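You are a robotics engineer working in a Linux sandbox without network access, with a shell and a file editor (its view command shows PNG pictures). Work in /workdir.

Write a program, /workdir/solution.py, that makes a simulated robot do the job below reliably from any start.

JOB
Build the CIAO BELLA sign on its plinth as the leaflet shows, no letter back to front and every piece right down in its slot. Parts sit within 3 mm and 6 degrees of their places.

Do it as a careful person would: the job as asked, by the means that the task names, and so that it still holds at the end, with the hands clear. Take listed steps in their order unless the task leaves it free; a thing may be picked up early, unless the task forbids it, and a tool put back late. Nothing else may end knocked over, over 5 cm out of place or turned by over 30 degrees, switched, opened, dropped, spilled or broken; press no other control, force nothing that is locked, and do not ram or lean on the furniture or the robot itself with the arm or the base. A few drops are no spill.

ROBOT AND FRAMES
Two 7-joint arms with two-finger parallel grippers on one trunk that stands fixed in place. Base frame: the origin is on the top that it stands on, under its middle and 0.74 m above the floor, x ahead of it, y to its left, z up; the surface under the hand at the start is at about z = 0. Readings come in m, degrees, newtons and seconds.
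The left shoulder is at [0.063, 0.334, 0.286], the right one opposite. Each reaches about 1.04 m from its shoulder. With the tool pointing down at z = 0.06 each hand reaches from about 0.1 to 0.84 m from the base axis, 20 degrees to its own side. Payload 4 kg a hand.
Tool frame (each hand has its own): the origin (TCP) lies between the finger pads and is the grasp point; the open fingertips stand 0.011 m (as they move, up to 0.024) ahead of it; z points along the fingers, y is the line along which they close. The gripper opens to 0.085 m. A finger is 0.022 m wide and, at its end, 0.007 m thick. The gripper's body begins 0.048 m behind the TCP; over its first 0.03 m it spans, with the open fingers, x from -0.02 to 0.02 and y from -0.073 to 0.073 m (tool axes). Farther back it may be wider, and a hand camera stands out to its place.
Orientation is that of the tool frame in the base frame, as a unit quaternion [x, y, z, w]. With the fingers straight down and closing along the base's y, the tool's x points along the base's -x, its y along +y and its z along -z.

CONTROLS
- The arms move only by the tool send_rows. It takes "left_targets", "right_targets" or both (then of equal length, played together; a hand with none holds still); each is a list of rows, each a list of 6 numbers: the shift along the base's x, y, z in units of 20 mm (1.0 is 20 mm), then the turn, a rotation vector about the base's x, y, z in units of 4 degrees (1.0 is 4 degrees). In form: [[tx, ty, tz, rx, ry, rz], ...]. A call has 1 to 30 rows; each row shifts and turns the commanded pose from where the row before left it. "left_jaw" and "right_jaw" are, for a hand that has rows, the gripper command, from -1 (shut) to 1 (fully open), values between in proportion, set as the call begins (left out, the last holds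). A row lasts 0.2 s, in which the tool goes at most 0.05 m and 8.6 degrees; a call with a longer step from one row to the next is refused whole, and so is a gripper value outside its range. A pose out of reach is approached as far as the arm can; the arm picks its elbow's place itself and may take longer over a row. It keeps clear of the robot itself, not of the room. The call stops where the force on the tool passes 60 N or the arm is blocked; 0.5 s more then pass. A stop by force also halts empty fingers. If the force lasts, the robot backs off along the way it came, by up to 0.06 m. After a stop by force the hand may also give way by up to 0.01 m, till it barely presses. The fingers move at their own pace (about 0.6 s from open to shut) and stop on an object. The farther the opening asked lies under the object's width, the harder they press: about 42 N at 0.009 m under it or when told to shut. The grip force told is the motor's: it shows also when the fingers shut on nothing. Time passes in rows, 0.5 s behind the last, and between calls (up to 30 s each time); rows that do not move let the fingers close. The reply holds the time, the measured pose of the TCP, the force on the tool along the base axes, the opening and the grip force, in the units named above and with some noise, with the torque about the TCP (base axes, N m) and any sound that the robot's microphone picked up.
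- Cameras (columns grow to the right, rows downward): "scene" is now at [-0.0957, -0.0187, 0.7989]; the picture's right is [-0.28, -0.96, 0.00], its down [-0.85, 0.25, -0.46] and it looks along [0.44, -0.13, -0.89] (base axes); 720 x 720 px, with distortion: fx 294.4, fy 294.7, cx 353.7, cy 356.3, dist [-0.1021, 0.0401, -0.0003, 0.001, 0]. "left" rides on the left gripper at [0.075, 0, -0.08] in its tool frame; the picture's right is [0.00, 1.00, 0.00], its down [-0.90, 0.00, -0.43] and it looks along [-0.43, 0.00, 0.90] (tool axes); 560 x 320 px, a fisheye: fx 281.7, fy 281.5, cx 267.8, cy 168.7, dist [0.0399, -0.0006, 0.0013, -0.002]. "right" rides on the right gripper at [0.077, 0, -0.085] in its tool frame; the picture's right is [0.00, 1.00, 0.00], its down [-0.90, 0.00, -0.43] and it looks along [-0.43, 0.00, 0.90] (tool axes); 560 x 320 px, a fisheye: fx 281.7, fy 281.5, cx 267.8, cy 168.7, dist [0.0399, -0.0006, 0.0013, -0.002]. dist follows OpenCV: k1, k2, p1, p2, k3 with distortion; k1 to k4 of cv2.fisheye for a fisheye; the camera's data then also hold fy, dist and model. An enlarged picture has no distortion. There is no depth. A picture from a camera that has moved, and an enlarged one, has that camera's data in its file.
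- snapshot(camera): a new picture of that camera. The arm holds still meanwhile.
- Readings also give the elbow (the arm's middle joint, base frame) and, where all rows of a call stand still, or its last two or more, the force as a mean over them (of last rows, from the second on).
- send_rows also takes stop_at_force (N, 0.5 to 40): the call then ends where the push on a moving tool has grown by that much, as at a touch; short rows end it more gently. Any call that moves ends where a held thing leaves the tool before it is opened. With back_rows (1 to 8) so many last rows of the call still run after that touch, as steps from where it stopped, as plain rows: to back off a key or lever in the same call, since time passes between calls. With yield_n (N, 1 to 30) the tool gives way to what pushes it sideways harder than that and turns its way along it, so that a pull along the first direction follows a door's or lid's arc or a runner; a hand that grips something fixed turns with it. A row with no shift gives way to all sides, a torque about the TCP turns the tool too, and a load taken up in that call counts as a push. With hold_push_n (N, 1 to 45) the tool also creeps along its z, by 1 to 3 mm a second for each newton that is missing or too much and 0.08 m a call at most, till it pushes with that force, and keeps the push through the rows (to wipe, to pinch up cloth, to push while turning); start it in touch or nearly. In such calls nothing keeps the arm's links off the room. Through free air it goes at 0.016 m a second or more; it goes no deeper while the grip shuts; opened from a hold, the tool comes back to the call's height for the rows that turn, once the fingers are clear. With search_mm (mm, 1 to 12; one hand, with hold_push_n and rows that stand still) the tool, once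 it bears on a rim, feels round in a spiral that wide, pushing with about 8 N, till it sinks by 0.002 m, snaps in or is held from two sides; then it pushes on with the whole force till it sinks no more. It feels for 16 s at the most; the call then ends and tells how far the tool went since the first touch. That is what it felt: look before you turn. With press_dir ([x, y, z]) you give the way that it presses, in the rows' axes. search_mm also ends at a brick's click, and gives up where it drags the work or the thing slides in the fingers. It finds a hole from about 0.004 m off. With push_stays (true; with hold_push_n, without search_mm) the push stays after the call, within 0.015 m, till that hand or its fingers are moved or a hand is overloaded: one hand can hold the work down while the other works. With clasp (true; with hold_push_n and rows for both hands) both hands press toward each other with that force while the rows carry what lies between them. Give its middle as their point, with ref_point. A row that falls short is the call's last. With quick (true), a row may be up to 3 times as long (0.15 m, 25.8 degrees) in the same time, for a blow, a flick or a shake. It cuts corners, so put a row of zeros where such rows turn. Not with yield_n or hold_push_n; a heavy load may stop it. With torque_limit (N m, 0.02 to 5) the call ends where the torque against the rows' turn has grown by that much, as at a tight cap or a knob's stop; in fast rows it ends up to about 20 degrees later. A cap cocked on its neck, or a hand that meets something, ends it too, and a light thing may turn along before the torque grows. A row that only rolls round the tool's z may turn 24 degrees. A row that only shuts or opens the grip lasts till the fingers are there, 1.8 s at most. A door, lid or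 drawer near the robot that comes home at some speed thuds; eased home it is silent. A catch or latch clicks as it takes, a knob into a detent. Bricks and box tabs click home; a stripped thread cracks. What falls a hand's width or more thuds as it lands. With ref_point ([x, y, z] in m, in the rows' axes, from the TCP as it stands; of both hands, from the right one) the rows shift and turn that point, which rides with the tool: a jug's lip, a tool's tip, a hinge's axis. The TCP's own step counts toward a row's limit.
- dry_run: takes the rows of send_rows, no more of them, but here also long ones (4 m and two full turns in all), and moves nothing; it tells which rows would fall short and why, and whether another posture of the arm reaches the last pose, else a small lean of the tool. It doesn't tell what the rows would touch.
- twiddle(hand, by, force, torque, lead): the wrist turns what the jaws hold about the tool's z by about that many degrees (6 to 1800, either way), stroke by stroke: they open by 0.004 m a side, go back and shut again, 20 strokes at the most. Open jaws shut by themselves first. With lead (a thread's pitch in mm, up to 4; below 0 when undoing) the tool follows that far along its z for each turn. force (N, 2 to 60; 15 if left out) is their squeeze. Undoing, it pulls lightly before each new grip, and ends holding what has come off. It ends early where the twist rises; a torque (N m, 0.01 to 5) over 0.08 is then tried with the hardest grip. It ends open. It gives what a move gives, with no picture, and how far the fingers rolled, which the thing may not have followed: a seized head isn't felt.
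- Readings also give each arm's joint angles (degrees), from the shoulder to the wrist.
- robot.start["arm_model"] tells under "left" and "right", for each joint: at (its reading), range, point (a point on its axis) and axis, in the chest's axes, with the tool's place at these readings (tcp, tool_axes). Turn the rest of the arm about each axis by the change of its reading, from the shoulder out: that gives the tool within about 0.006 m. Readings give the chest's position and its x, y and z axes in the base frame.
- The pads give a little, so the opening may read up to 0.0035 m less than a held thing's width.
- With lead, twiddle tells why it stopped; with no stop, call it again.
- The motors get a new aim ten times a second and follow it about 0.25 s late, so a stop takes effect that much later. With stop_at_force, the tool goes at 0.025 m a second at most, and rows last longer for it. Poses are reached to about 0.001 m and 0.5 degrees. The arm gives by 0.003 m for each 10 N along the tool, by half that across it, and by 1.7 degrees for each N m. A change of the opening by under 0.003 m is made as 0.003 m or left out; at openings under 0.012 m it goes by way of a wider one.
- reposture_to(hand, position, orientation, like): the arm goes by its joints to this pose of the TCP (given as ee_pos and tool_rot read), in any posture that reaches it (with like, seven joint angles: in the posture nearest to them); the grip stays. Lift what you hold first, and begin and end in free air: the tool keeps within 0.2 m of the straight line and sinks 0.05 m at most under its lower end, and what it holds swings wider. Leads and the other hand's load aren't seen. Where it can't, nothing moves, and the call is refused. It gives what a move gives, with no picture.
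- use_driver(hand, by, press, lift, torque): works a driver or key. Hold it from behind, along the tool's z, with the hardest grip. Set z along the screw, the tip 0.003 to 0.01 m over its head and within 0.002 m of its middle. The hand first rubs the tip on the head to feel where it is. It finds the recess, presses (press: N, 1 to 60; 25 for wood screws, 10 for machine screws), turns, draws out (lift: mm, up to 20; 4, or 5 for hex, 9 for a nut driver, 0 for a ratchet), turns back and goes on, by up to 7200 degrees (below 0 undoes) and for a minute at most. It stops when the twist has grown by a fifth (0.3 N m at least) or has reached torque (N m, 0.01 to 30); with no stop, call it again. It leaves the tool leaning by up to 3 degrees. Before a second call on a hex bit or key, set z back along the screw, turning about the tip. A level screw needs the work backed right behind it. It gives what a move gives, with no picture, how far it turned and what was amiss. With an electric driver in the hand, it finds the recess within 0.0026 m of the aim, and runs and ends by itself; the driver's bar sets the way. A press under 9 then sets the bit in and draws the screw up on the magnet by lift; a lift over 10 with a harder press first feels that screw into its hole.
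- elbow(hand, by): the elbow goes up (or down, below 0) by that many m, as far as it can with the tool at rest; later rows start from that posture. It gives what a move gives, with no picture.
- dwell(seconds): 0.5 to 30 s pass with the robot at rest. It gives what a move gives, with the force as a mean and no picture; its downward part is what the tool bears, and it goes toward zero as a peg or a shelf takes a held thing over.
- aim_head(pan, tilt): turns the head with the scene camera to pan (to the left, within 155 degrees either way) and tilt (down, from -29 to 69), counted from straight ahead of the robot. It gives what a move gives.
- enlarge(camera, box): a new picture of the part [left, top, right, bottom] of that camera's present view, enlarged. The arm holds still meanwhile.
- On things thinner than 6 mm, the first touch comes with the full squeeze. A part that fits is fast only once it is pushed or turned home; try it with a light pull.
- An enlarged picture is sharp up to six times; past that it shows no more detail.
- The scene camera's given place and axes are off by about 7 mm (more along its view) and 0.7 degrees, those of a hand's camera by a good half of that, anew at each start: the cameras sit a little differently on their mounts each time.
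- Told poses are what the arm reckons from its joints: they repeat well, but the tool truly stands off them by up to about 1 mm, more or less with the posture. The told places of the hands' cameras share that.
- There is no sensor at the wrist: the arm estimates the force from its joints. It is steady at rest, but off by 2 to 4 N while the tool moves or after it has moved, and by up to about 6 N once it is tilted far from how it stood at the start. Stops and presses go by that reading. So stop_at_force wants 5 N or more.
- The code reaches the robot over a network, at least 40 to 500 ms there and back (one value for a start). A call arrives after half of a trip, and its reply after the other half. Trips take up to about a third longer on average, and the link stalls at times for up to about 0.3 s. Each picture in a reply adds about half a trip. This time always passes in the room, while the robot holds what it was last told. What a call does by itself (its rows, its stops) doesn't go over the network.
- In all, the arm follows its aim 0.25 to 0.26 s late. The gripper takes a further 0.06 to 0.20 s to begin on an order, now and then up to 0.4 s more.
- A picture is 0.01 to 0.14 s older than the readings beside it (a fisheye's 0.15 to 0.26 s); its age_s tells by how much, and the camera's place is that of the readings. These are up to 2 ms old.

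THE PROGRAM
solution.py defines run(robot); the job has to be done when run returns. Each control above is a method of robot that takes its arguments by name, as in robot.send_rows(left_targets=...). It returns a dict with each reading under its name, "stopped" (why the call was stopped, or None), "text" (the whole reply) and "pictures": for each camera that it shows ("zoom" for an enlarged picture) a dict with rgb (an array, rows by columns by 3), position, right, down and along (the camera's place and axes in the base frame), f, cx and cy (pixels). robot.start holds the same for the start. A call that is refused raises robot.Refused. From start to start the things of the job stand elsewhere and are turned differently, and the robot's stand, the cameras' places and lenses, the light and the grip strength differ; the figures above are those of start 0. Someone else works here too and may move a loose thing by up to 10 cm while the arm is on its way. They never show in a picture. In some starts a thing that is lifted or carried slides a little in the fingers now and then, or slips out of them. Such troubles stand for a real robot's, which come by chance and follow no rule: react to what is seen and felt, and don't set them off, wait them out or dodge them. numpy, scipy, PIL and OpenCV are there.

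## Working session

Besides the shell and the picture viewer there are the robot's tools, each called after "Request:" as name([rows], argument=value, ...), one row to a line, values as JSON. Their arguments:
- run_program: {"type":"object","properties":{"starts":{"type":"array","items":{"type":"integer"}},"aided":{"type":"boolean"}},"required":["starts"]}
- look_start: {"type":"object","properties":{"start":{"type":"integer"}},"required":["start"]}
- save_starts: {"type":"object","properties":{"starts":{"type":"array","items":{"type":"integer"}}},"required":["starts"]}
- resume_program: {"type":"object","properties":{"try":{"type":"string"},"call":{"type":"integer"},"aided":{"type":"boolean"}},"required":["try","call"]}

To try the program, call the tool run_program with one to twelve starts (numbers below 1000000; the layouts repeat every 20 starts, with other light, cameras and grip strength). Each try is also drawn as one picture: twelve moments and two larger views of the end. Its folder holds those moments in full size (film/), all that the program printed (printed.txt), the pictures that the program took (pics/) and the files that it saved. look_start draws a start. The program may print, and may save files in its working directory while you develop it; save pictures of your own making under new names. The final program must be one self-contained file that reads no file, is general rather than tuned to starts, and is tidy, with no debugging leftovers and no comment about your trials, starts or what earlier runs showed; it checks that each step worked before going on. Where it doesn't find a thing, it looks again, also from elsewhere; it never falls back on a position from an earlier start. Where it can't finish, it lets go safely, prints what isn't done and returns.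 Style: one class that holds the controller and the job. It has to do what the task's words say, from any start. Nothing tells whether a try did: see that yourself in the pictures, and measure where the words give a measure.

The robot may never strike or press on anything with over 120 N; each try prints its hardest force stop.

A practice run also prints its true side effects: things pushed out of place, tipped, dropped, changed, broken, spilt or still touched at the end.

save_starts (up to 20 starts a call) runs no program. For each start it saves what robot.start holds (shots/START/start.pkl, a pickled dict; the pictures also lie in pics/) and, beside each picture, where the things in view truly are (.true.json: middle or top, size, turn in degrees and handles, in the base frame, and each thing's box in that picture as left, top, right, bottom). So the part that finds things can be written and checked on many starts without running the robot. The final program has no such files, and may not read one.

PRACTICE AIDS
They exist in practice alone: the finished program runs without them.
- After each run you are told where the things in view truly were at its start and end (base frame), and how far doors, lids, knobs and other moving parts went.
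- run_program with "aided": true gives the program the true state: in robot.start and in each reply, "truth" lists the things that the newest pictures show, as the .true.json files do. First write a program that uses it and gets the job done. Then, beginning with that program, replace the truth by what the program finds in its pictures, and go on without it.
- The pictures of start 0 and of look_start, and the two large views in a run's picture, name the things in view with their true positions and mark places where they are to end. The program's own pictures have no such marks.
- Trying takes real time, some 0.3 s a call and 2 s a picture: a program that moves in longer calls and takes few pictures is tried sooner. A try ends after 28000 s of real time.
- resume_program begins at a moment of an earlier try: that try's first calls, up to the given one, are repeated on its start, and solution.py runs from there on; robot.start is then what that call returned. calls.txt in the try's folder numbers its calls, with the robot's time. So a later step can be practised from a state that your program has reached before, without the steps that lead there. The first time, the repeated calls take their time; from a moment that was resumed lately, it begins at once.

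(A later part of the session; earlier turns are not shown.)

View /workdir/runs/016_start20/film.png

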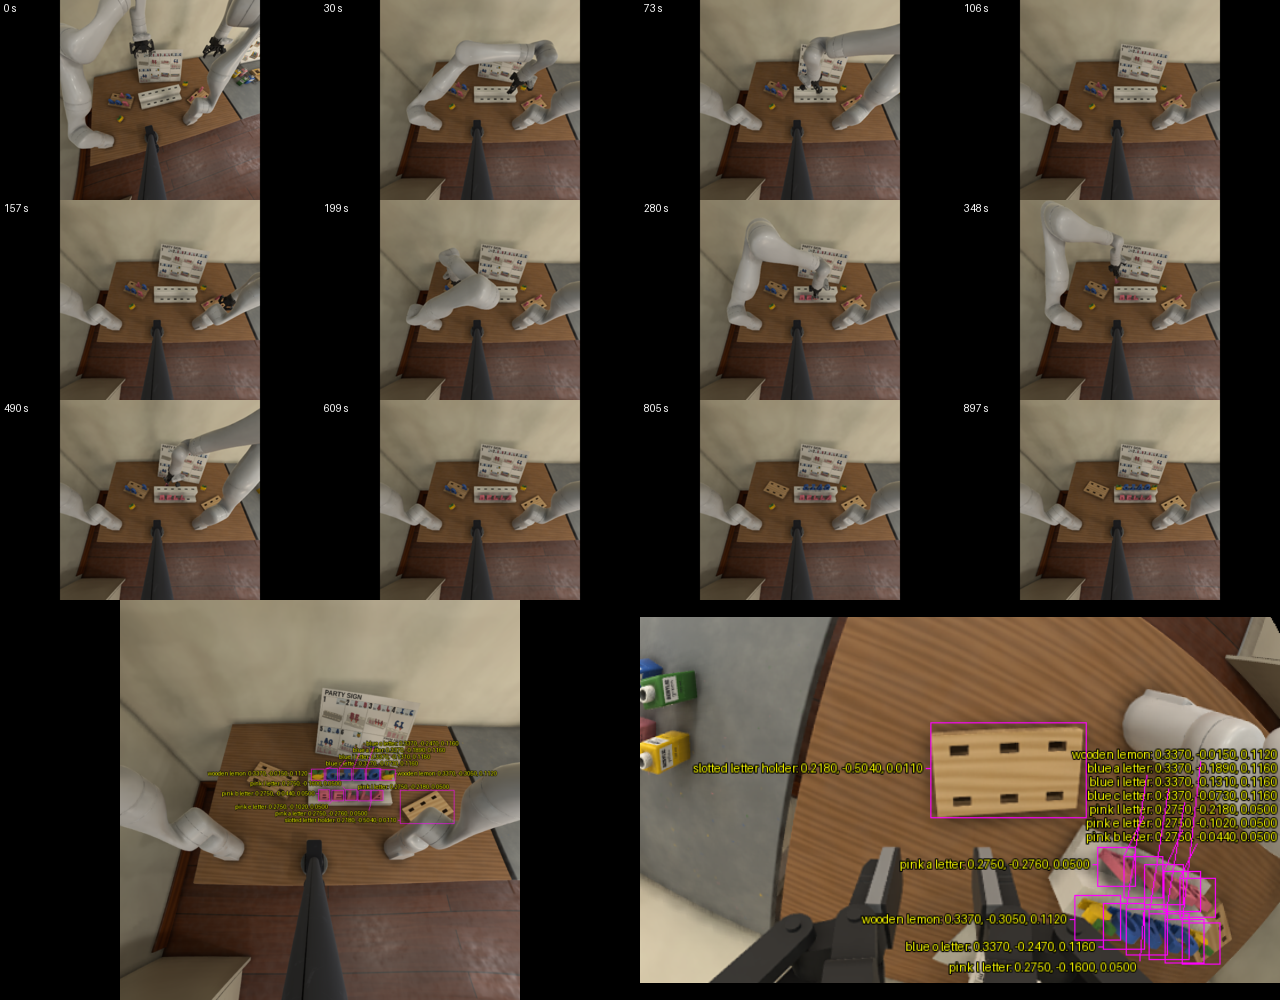

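```bash
cd /workdir; cat build.sh; wc -l src/*.py; cat src/a_geom.py src/b_motion.py
```

```text
#!/bin/bash
# build.sh          -> solution.py (final) and dev/sol.py
# build.sh dev [f]  -> solution.py with the harness (and an experiment file) appended
cd /workdir
cat src/[a-z]_*.py > dev/sol.py
if [ "$1" = dev ]; then cat dev/sol.py dev/harness.py $2 > solution.py; elif [ "$1" = final ]; then cp dev/sol.py solution.py; fi
  682 src/a_geom.py
  267 src/b_motion.py
  367 src/c_vision.py
  242 src/d_search.py
  160 src/e_plan.py
  272 src/f_job.py
 1990 total
"""Builds the CIAO BELLA sign: each piece is found by its shape and set in its slot.

Poses are 4 x 4 matrices in metres. The frame of a piece, and that of the plinth, has x along
the reading direction, y to the back and z up; a piece's origin is the underside of its foot.
"""
from collections import Counter
from contextlib import suppress
from itertools import islice, pairwise, product
from types import SimpleNamespace

import cv2
import numpy as np
from numpy.linalg import inv, norm
from scipy.linalg import block_diag
from scipy.ndimage import gaussian_filter1d
from scipy.spatial.transform import Rotation

MM = 1e-3
HANDS = ("left", "right")
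IDENTITY = np.eye(4)
NO_POINTS = np.empty((0, 3))

# The leaflet's steps in their order, as (piece, (step of the plinth, slot from the left)).
LEAFLET_ORDER = (
    ("pink B", ("low", 0)), ("pink E", ("low", 1)),
    ("pink L", ("low", 2)), ("pink L", ("low", 3)), ("pink A", ("low", 4)),
    ("blue C", ("high", 1)), ("blue I", ("high", 2)),
    ("blue A", ("high", 3)), ("blue O", ("high", 4)),
    ("yellow lemon", ("high", 0)), ("yellow lemon", ("high", 5)),
)
KINDS = Counter(kind for kind, _ in LEAFLET_ORDER)
PATIENCE = 14  # how many tries a slot gets; one that goes wrong counts double

# Sizes of the kit.
PLINTH_HALF = (0.185, 0.057)
RISER_Y = 0.001
STEPS = {"low": (5, -0.033, 0.026), "high": (6, 0.029, 0.092)}  # slots, their y, their z
SLOT_PITCH = 0.058
SLOT_HALF = (0.0122, 0.0062)
TAB = 0.016
THICKNESS = 0.016
FOOT = (0.05, 0.018, 0.006)
HOLDER_HALF, HOLDER_TOP = (0.105, 0.06), 0.022
LEAFLET_HALF, LEAFLET_LENGTH, LEAFLET_LEAN = 0.21, 0.297, 27

# Vision.
COLOURS = {  # ranges of hue, each with the least saturation
    "pink": [(-32, 11, 0.3)], "blue": [(195, 250, 0.33)],
    "yellow": [(36, 62, 0.78), (60, 150, 0.36)], "wood": [(17, 42, 0.36)]}
PIECE_COLOURS = ("pink", "blue", "yellow")
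CLEAR_DOUBT, SURE_DOUBT, LOST_DOUBT = 0.17, 0.35, 0.65  # how much pictures speak against a piece
FAIR_AGREEMENT = 0.62  # the share of the plinth's edges that a picture has to bear out
DARK = (12, 24)  # the brightness from which a colour begins to show, and shows fully
RELIEF_CELL = 0.00025
ATTITUDES = {  # first guesses for each shape, their error (mm, degrees), and a doubt on top
    "upright": (3, ((10, 10, 3), (0.3, 0.3, 15)), 0.0),
    "fallen": (4, ((10, 10, 1.5), (1, 1, 15)), 0.01),
    "leaning": (8, (15, 15), 0.06)}

# The hand and the arm.
PINCH = 0.012  # from the TCP to the part of the pads that holds a piece
PAD_HALF = 0.011
APPROACH = 0.06  # how far over its grasp a hand stops to look
ARRIVAL, HOVER = 0.096, 0.046  # the same for a piece over its place
SPARE = 0.013  # how much wider than a piece the fingers open
FULL_OPENING = 0.085
TOOL_LEAN = 60  # how far from straight down the fingers may point to take or leave a piece
DETOUR_COST = 5.0  # the least that a plan by way of the table costs
LINK_RADIUS = 0.048
JOINT_LOW = np.array([-150, -60, -1, 14, -150, 12, -160])
JOINT_HIGH = np.array([150, 100, 1, 143, 150, 113, 160])


def require(condition, trouble):
    if not condition:
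        raise RuntimeError(trouble)


# Poses.

def shift(x=0.0, y=0.0, z=0.0):
    pose = np.eye(4)
    pose[:3, 3] = x, y, z
    return pose


def turn(axis, degrees):
    i, j = {"x": (1, 2), "y": (2, 0), "z": (0, 1)}[axis]
    cos, sin = np.cos(np.radians(degrees)), np.sin(np.radians(degrees))
    pose = np.eye(4)
    pose[i, i], pose[i, j], pose[j, i], pose[j, j] = cos, -sin, sin, cos
    return pose


def frame(origin, rotation):
    pose = shift(*origin)
    pose[:3, :3] = rotation
    return pose


def from_twist(twist):
    return frame(twist[:3], Rotation.from_rotvec(twist[3:]).as_matrix())


def to_twist(pose):
    return np.r_[pose[:3, 3], Rotation.from_matrix(pose[:3, :3]).as_rotvec()]


def apart(a, b):
    """The distance (m) and the angle (degrees) between two poses."""
    twist = to_twist(inv(a) @ b)
    return norm(twist[:3]), np.degrees(norm(twist[3:]))


def blend(a, b, share):
    return a @ from_twist(share * to_twist(inv(a) @ b))


def line(start, end, stride=0.04):
    """Poses on the straight way to an end, each no more than a row from the last."""
    distance, angle = apart(start, end)
    count = int(max(distance / stride, angle / 8)) + 1
    return [blend(start, end, share) for share in np.arange(1, count + 1) / count]


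def way_out(pose, height, distance, shoulder):
    """Poses from one up to a height, and on by a distance toward where an arm moves freely."""
    path = [pose]
    if pose[2, 3] < height:
        path += line(pose, shift(z=height - pose[2, 3]) @ pose)
    point = path[-1][:3, 3]
    toward = np.clip(point - shoulder, (0.3, -0.35, 0), (0.45, 0.35, 1)) + shoulder - point
    if distance and norm(toward) > 0.02:
        path += line(path[-1], shift(*min(distance, norm(toward)) * unit(toward)) @ path[-1])
    return path


def to_rows(path):
    """The rows of send_rows that lead from the first pose of a path through the others."""
    turns = Rotation.from_matrix([b[:3, :3] @ a[:3, :3].T for a, b in pairwise(path)])
    return np.hstack([np.diff([pose[:3, 3] for pose in path], axis=0) / 0.02,
                      turns.as_rotvec(degrees=True) / 4]).tolist()


def moved(pose, points):
    return np.asarray(points) @ pose[:3, :3].T + pose[:3, 3]


def unit(vectors):
    return vectors / np.maximum(norm(vectors, axis=-1, keepdims=True), 1e-12)


def dot(a, b):
    return np.sum(a * b, axis=-1)


def ramp(values, zero, one):
    return np.clip((values - zero) / (one - zero), 0, 1)


def lean(pose):
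    """How far the z of a pose is from upright, in degrees."""
    return np.degrees(np.arccos(np.clip(pose[2, 2], -1, 1)))


def heading(pose):
    return np.degrees(np.arctan2(pose[1, 0], pose[0, 0]))


def squared(pose, height=0.0):
    """A pose set exactly upright at a height."""
    return shift(*pose[:2, 3], height) @ turn("z", heading(pose))


def backed(tool, distance):
    """A tool pose drawn up as steeply as it can be without shifting the fingers sideways."""
    return shift(*distance * unit((0, 0, 1) - tool[2, 1] * tool[:3, 1])) @ tool


def ball(centre, radius):
    return centre + radius * unit(np.array(list(product((-1, 0, 1), repeat=3))))


def spread_out(points, gap):
    """The points that keep a gap from all those before them."""
    taken = []
    for point in points:
        if all(norm(point - other) > gap for other in taken):
            taken.append(point)
            yield point


def subset(table, keep):
    return SimpleNamespace(**{name: rows[keep] for name, rows in vars(table).items()})


# Solids are boxes with rounded edges: (pose, half sizes, radius).

def box(pose, low, high):
    low, high = np.array(low), np.array(high)
    return pose @ shift(*(low + high) / 2), (high - low) / 2, 0.0


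def rod(a, b, radius):
    a, b = np.array(a, float), np.array(b, float)
    rotation = Rotation.align_vectors([b - a], [[0, 0, 1]])[0].as_matrix()
    return frame((a + b) / 2, rotation), np.array([0, 0, norm(b - a) / 2]), radius


def placed(pose, solids):
    return [(pose @ own, half, radius) for own, half, radius in solids]


def stacked(solids):
    poses, halves, radii = (np.array(part) for part in zip(*solids))
    return SimpleNamespace(into=inv(poses), half=halves, radius=radii)


def within(stack, points):
    """The points in the frame of each solid of a stack, as solids by axes by points."""
    return stack.into[:, :3, :3] @ points.T + stack.into[:, :3, 3:]


def distances(stack, points):
    """How far each point is from each solid, below zero inside."""
    beyond = np.abs(within(stack, points)) - stack.half[..., None]
    outside = np.sqrt(np.sum(np.maximum(beyond, 0) ** 2, axis=1))
    return outside + np.minimum(beyond.max(axis=1), 0) - stack.radius[:, None]


def least_gap(stack, points):
    """The least distance of points from solids, told up to 0.03 m."""
    middle = points.mean(axis=0)
    near = distances(stack, middle[None])[:, 0] < norm(points - middle, axis=1).max() + 0.03
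    return distances(subset(stack, near), points).min(initial=0.03)


def hidden(solids, points, eye):
    """Which points have a solid between themselves and the eye."""
    stack = stacked(solids)
    start = within(stack, points)
    ray = within(stack, eye[None]) - start + 1e-12
    half = (stack.half + stack.radius[:, None])[..., None]
    a, b = (-half - start) / ray, (half - start) / ray
    enter, leave = np.minimum(a, b).max(axis=1), np.maximum(a, b).min(axis=1)
    return ((enter < leave) & (leave > 0) & (enter < 1)).any(axis=0)


def skin(solids, spacing):
    """Points on the faces of boxes."""
    points = []
    for pose, half, _ in solids:
        axes = [np.linspace(-1, 1, int(np.ceil(2 * h / spacing)) + 1) for h in half]
        grid = np.array(list(product(*axes)))
        points.append(moved(pose, grid[np.abs(grid).max(axis=1) == 1] * half))
    return np.vstack(points)


# The gripper and its grasps.

def fingertip(opening):
    """How far the fingertips stand ahead of the TCP."""
    return np.sqrt(0.057 ** 2 - (opening / 2 - 0.005) ** 2) - 0.032


def finger_solids(opening):
    """Both fingers with their linkage, in the tool frame."""
    pad, tip = opening / 2, fingertip(opening)
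    hinge, knuckle = (pad + 0.0075, tip - 0.044), (pad + 0.0255, tip - 0.051)
    links = ((hinge, (0.0127, -0.076), 0.02), (hinge, knuckle, 0.0135),
             (knuckle, (0.06, -0.061 - 0.3 * opening), 0.0135))
< truncated lines 315-711 >
...view, size):
    """The pixels that the coloured part of a piece covers."""
    image = np.zeros((size, size), np.uint8)
    for half, loops in model.prisms:
        faces = [[np.rint(16 * to_pixels(view, moved(to_camera, np.insert(loop, 1, y, axis=1))))
                  .astype(np.int32) for loop in loops] for y in (-half, half)]
        cv2.fillPoly(image, faces[0], 1, shift=4)
        for front, back in zip(*faces):
            for wall in np.stack([front, np.roll(front, 1, 0), np.roll(back, 1, 0), back], axis=1):
                cv2.fillConvexPoly(image, wall, 1, shift=4)
    return image


def grown(mask, pixels):
    return cv2.dilate(mask, cv2.getStructuringElement(cv2.MORPH_ELLIPSE, (2 * pixels + 1,) * 2))


class SignBuilder:
    """The controller of the two arms and the job that they do."""

    def __init__(self, robot):
        self.robot = robot
        self.state = dict(robot.start)
        self.lens = dict(robot.start["pictures"])
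        self.aim = {hand: self.tool(hand) for hand in HANDS}
        self.arms = {hand: self.arm_geometry(hand) for hand in HANDS}
        self.camera_mount = {hand: inv(self.tool(hand)) @ told_pose(self.lens[hand])
                             for hand in HANDS}
        self.camera_error = {hand: estimate(IDENTITY, error((4, 4, 9), 0.45)) for hand in HANDS}
        self.camera_error["scene"] = estimate(IDENTITY, error((7, 7, 14), 0.7))
        self.models = {shape: piece_model(*drawing) for shape, drawing in drawings().items()}
        self.skins = {}
        self.wide = None  # the latest picture of the whole table
        self.table = self.plinth = self.leaflet = None
        self.holders, self.pieces = [], []
        self.held = None  # the piece in a hand, with that hand, its grasp and its true grip
        self.lost_at = NO_POINTS  # where a piece was last missed

    # The arms.

    def tool(self, hand):
        rotation = Rotation.from_quat(self.state[f"{hand}_tool_rot"]).as_matrix()
        return frame(self.state[f"{hand}_ee_pos"], rotation)

    def joints(self, hand):
        return np.array(self.state[f"{hand}_joint angles"])

    def opening(self, hand):
        return self.state[f"{hand}_gripper_width"]

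    def arm_geometry(self, hand):
        model = self.state["arm_model"][hand]
        points = np.array(model["point"])
        shoulder = np.add(self.state["chest position"], (*points[0, :2], points[1, 2]))
        return SimpleNamespace(shoulder=shoulder, side=-np.sign(model["axis"][0][2]),
                               upper=norm(points[3] - points[1]), fore=norm(points[5] - points[3]),
                               wrist=norm(model["tcp"] - points[5]))

    def forward(self, hand, joints):
        """The tool's pose at these joint angles, and the shoulder, elbow and wrist."""
        arm = self.arms[hand]
        q = joints * (-arm.side, 1, arm.side, 1, arm.side, 1, arm.side)
        elbow = shift(*arm.shoulder) @ turn("z", q[0]) @ turn("y", q[1]) @ shift(z=arm.upper)
        wrist = elbow @ turn("z", q[2]) @ turn("y", q[3]) @ shift(z=arm.fore)
        tool = wrist @ turn("z", q[4]) @ turn("y", q[5]) @ turn("z", q[6] + 180)
        return tool @ shift(z=arm.wrist), np.array([arm.shoulder, elbow[:3, 3], wrist[:3, 3]])

    def posture(self, hand, pose, near=None):
        """The joint angles for a pose with the elbow straight up. With `near` they are unwrapped
        toward those angles; without, None stands for a pose that is not well within reach."""
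        arm = self.arms[hand]
        reach = pose[:3, 3] - arm.wrist * pose[:3, 2] - arm.shoulder
        cos = (reach @ reach - arm.upper ** 2 - arm.fore ** 2) / (2 * arm.upper * arm.fore)
        bend = np.arccos(np.clip(cos, -1, 1))
        pitch = (np.arctan2(norm(reach[:2]), reach[2])
                 - np.arctan2(arm.fore * np.sin(bend), arm.upper + arm.fore * np.cos(bend)))
        swing, pitch, bend = np.degrees([np.arctan2(reach[1], reach[0]), pitch, bend])
        rest = turn("y", -pitch - bend) @ turn("z", -swing) @ pose @ turn("z", 180)
        twist, roll = np.degrees(np.arctan2((rest[1, 2], rest[2, 1]), (rest[0, 2], -rest[2, 0])))
        joints = np.array([-arm.side * swing, pitch, 0, bend,
                           arm.side * twist, lean(rest), arm.side * roll])
        if near is not None:
            joints[6] += 360 * round((near[4] + near[6] - joints[4] - joints[6]) / 360)
            return joints
        return joints if np.all((JOINT_LOW <= joints) & (joints <= JOINT_HIGH)) else None

    def resting(self, hand):
        """The posture in which an arm waits: high and turned out of the other's way."""
        return np.array([-65, 0, 0, 98, 0, 82, np.clip(self.joints(hand)[6], -100, 100)])

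    # What is in the way.

    def arm_solids(self, hand, joints):
        tool, points = self.forward(hand, joints)
        links = [rod(a, b, LINK_RADIUS) for a, b in pairwise([*points, moved(tool, (0, 0, -0.19))])]
        swing = shift(*points[0]) @ turn("z", -self.arms[hand].side * joints[0])
        return links + [box(swing, (-0.046, -0.075, -0.09), (0.046, 0.075, 0.05))]

    def trunk_solids(self):
        bases = [rod(arm.shoulder * (1, 1, 0), arm.shoulder, LINK_RADIUS)
                 for arm in self.arms.values()]
        return bases + [rod((0, 0, 0), (0, 0, 0.09), 0.048),
                        rod((-0.01, 0, 0.1), (-0.1, 0, 0.66), 0.022),
                        box(IDENTITY, (-0.06, -0.03, 0.05), (0.075, 0.03, 0.14))]

    def thing_solids(self, pieces=()):
        """The plinth, the leaflet and the given pieces."""
        solids = [solid for piece in pieces for solid in placed(piece.pose, piece.model.solids)]
        if self.plinth:
            solids += placed(self.plinth.pose, self.plinth.model.solids)
        if self.leaflet is not None:
            sheet = self.leaflet @ turn("x", -LEAFLET_LEAN)
            solids.append(box(sheet, (-LEAFLET_HALF - 0.005, -0.005, 0),
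                              (LEAFLET_HALF + 0.005, 0.06, LEAFLET_LENGTH + 0.005)))
        return solids

    def holder_solids(self):
        return [box(pose, (*np.negative(HOLDER_HALF), 0), (*HOLDER_HALF, HOLDER_TOP))
                for pose in self.holders]

    def others(self, piece):
        return [other for other in self.pieces if other is not piece]

    def obstacles(self, hand, piece=None, other_resting=True):
        """All that a hand has to keep clear of, but for a piece that it works on. Till the table
        has been seen, that is whatever is lower than the leaflet."""
        room = [box(IDENTITY, (-2, -2, -1), (2, 2, 0 if self.table else LEAFLET_LENGTH))]
        if self.table:
            room += [box(IDENTITY, (self.table.far, -2, 0), (2, 2, 2)),
                     box(IDENTITY, (-2, -2, 0), (2, self.table.right - 0.1, 0.28))]
        other = HANDS[hand == "left"]
        joints = self.resting(other) if other_resting else self.joints(other)
        robot = self.trunk_solids() + self.arm_solids(other, joints) + [
            box(self.forward(other, joints)[0], (-0.053, -0.074, -0.17), (0.097, 0.074, 0.025))]
        return stacked(room + self.holder_solids() + self.thing_solids(self.others(piece))
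                       + [(pose, half, radius + 0.008) for pose, half, radius in robot])

    def clearance(self, hand, pose, opening, obstacles, load=NO_POINTS):
        """The least gap that the hand, its arm and a load (points in the tool frame) leave."""
        key = round(opening, 3)
        if key not in self.skins:
            self.skins[key] = skin(hand_solids(key), 0.011)
        points = moved(pose, np.vstack([self.skins[key], load]))
        shoulder, elbow, wrist = self.forward(hand, self.posture(hand, pose, np.zeros(7)))[1]
        links = np.vstack([np.linspace(moved(pose, (0, 0, -0.19)), wrist, 4),
                           np.linspace(wrist, elbow, 8)])
        upper_arm = unit(elbow - shoulder)
        along = np.maximum((points - shoulder) @ upper_arm, 0)
        own = norm(points - shoulder - along[:, None] * upper_arm, axis=1)
        return min(least_gap(obstacles, points), own.min() - LINK_RADIUS - 0.012,
                   distances(obstacles, links).min() - LINK_RADIUS)

    # Finding a way.

    def sweep(self, hand, start, end, straight):
        """Poses between two postures, eased at both ends: the tool turns as the joints would
        turn it, and goes either straight or as the joints would take it."""
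        shares = np.linspace(0, 1, 41)
        first, last = (self.forward(hand, joints)[0][:3, 3] for joints in (start, end))

        def at(share):
            pose = self.forward(hand, start + share * (end - start))[0]
            return frame(first + share * (last - first), pose[:3, :3]) if straight else pose

        steps = [apart(a, b) for a, b in pairwise(map(at, shares))]
        rows = np.r_[0, np.cumsum([max(d / 0.042, a / 7.8, 1e-6) for d, a in steps])]
        pace = np.r_[0.5, np.ones(int(rows[-1])), 0.5]
        return list(map(at, np.interp(np.cumsum(pace) / pace.sum() * rows[-1], rows, shares)))

    def paths(self, hand, start, joints, goal):
        """Ways that an arm can take from a pose and its joint angles to a posture: the direct
        one, then ever higher ones, then such as first make for the open."""
        end, shoulder = self.forward(hand, goal)[0], self.arms[hand].shoulder
        for inward, height in product((0, 0.1, 0.25), (0, 0.18, 0.21, 0.24, 0.27, 0.31, 0.35, 0.4)):
            rise, fall = (way_out(pose, height, inward, shoulder) for pose in (start, end))
            first, last = self.posture(hand, rise[-1], joints), self.posture(hand, fall[-1], goal)
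            if (not 0 < height < min(start[2, 3], end[2, 3]) and first[3] > 5
                    and all(self.posture(hand, pose) is not None for pose in fall[1:])):
                across = self.sweep(hand, first, last, True)
                if all(8 < q[3] < 142 and q[5] > 10 and abs(q[0]) < 150
                       for q in (self.posture(hand, pose, goal) for pose in across)):
                    yield rise[1:] + across + fall[:-1][::-1]
                yield rise[1:] + self.sweep(hand, first, last, False) + fall[:-1][::-1]

    def route(self, hand, start, joints, goal, *body):
        """The lowest way that keeps a good gap, or failing that a narrow one, or None. The gap
        may shrink further toward tight ends. The body is what `clearance` takes."""
        ends = [(self.clearance(hand, pose, *body), pose[:3, 3])
                for pose in (start, self.forward(hand, goal)[0])]

        def is_clear(pose, margin):
            wanted = [gap - 0.002 + 0.1 * norm(pose[:3, 3] - end) for gap, end in ends]
            return self.clearance(hand, pose, *body) >= min(margin, *wanted)

        for margin in (0.018, 0.006):
            for path in self.paths(hand, start, joints, goal):
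                if all(is_clear(blend(a, b, 0.5), margin) and is_clear(b, margin)
                       for a, b in pairwise([start] + path)):
                    return path
        return None

    # Moving.

    def in_reach(self, hand, path):
        """Asks the robot whether it can follow a path from where the hand is."""
        kept = np.linspace(0, len(path) - 1, min(len(path), 30)).round().astype(int)
        rows = to_rows([self.aim[hand]] + [path[i] for i in kept])
        return "fall short" not in self.robot.dry_run(**{f"{hand}_targets": rows})["text"]

    def note(self, hand, reply):
        """Takes in the readings after a move, and notices when a held piece has gone."""
        self.state.update(reply)
        self.aim[hand] = self.tool(hand)
        piece = self.held
        if piece and piece.hand == hand:
            piece.pose = self.tool(hand) @ piece.grip
            if ("left the tool" in (reply["stopped"] or "")
                    or self.opening(hand) < piece.grasp.width / 3):
                self.held = None
                self.lose(piece, "slipped out of the fingers")

    def follow(self, hand, path, opening=None, **options):
        """Takes the tool through poses. Returns why it stopped, or None."""
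        if opening is not None:
            options[f"{hand}_jaw"] = 2 * min(opening / FULL_OPENING, 1) - 1
        for first in range(0, len(path), 30):
            part = path[first:first + 30]
            options[f"{hand}_targets"] = to_rows([self.aim[hand]] + part)
            reply = self.robot.send_rows(**options)
            self.note(hand, reply)
            if reply["stopped"]:
                return reply["stopped"]
            if "hold_push_n" not in options and apart(part[-1], self.tool(hand))[0] < 0.004:
                self.aim[hand] = blend(part[-1], self.tool(hand), 0.3)
        return None

    def slide(self, hand, pose, stride=0.03, **options):
        return self.follow(hand, line(self.aim[hand], pose, stride), **options)

    def stay(self, hand, opening=None, **options):
        """Lets the fingers move, or the tool press, while it goes nowhere."""
        self.follow(hand, [self.aim[hand]] * 3, opening, **options)

    def reposture(self, hand, goal):
        pose = self.forward(hand, goal)[0]
        try:
            reply = self.robot.reposture_to(
                hand=hand, position=pose[:3, 3].tolist(), like=goal.tolist(),
                orientation=Rotation.from_matrix(pose[:3, :3]).as_quat().tolist())
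        except self.robot.Refused:
            return False
        self.note(hand, reply)
        return not reply["stopped"]

    def travel(self, hand, goal, opening=None):
        """Takes an arm clear of everything to a posture. Returns whether it got there."""
        piece = self.held
        load = moved(piece.grip, piece.model.skin) if piece and piece.hand == hand else NO_POINTS
        path = self.route(hand, self.aim[hand], self.joints(hand), goal,
                          opening or self.opening(hand),
                          self.obstacles(hand, piece, other_resting=False), load)
        if path is None:
            return False
        if not self.in_reach(hand, path):
            upright = self.posture(hand, self.aim[hand])
            if upright is None or not (self.reposture(hand, upright) and self.in_reach(hand, path)):
                return False
        if self.follow(hand, path, opening):
            return False
        if abs(self.joints(hand)[2]) > 30 or abs(self.joints(hand)[6]) > 168:
            self.reposture(hand, goal)
        return apart(self.tool(hand), path[-1])[0] < 0.005

    def rest(self, hand):
        """Takes an arm to where it waits. Returns whether it is there."""
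        goal = self.resting(hand)
        there = apart(self.tool(hand), self.forward(hand, goal)[0])[0] < 0.03
        return there or self.travel(hand, goal)

    def send(self, hand, goal, opening=None):
        """Takes one arm to a posture after the other has made room."""
        return self.rest(HANDS[hand == "left"]) and self.travel(hand, goal, opening)
```

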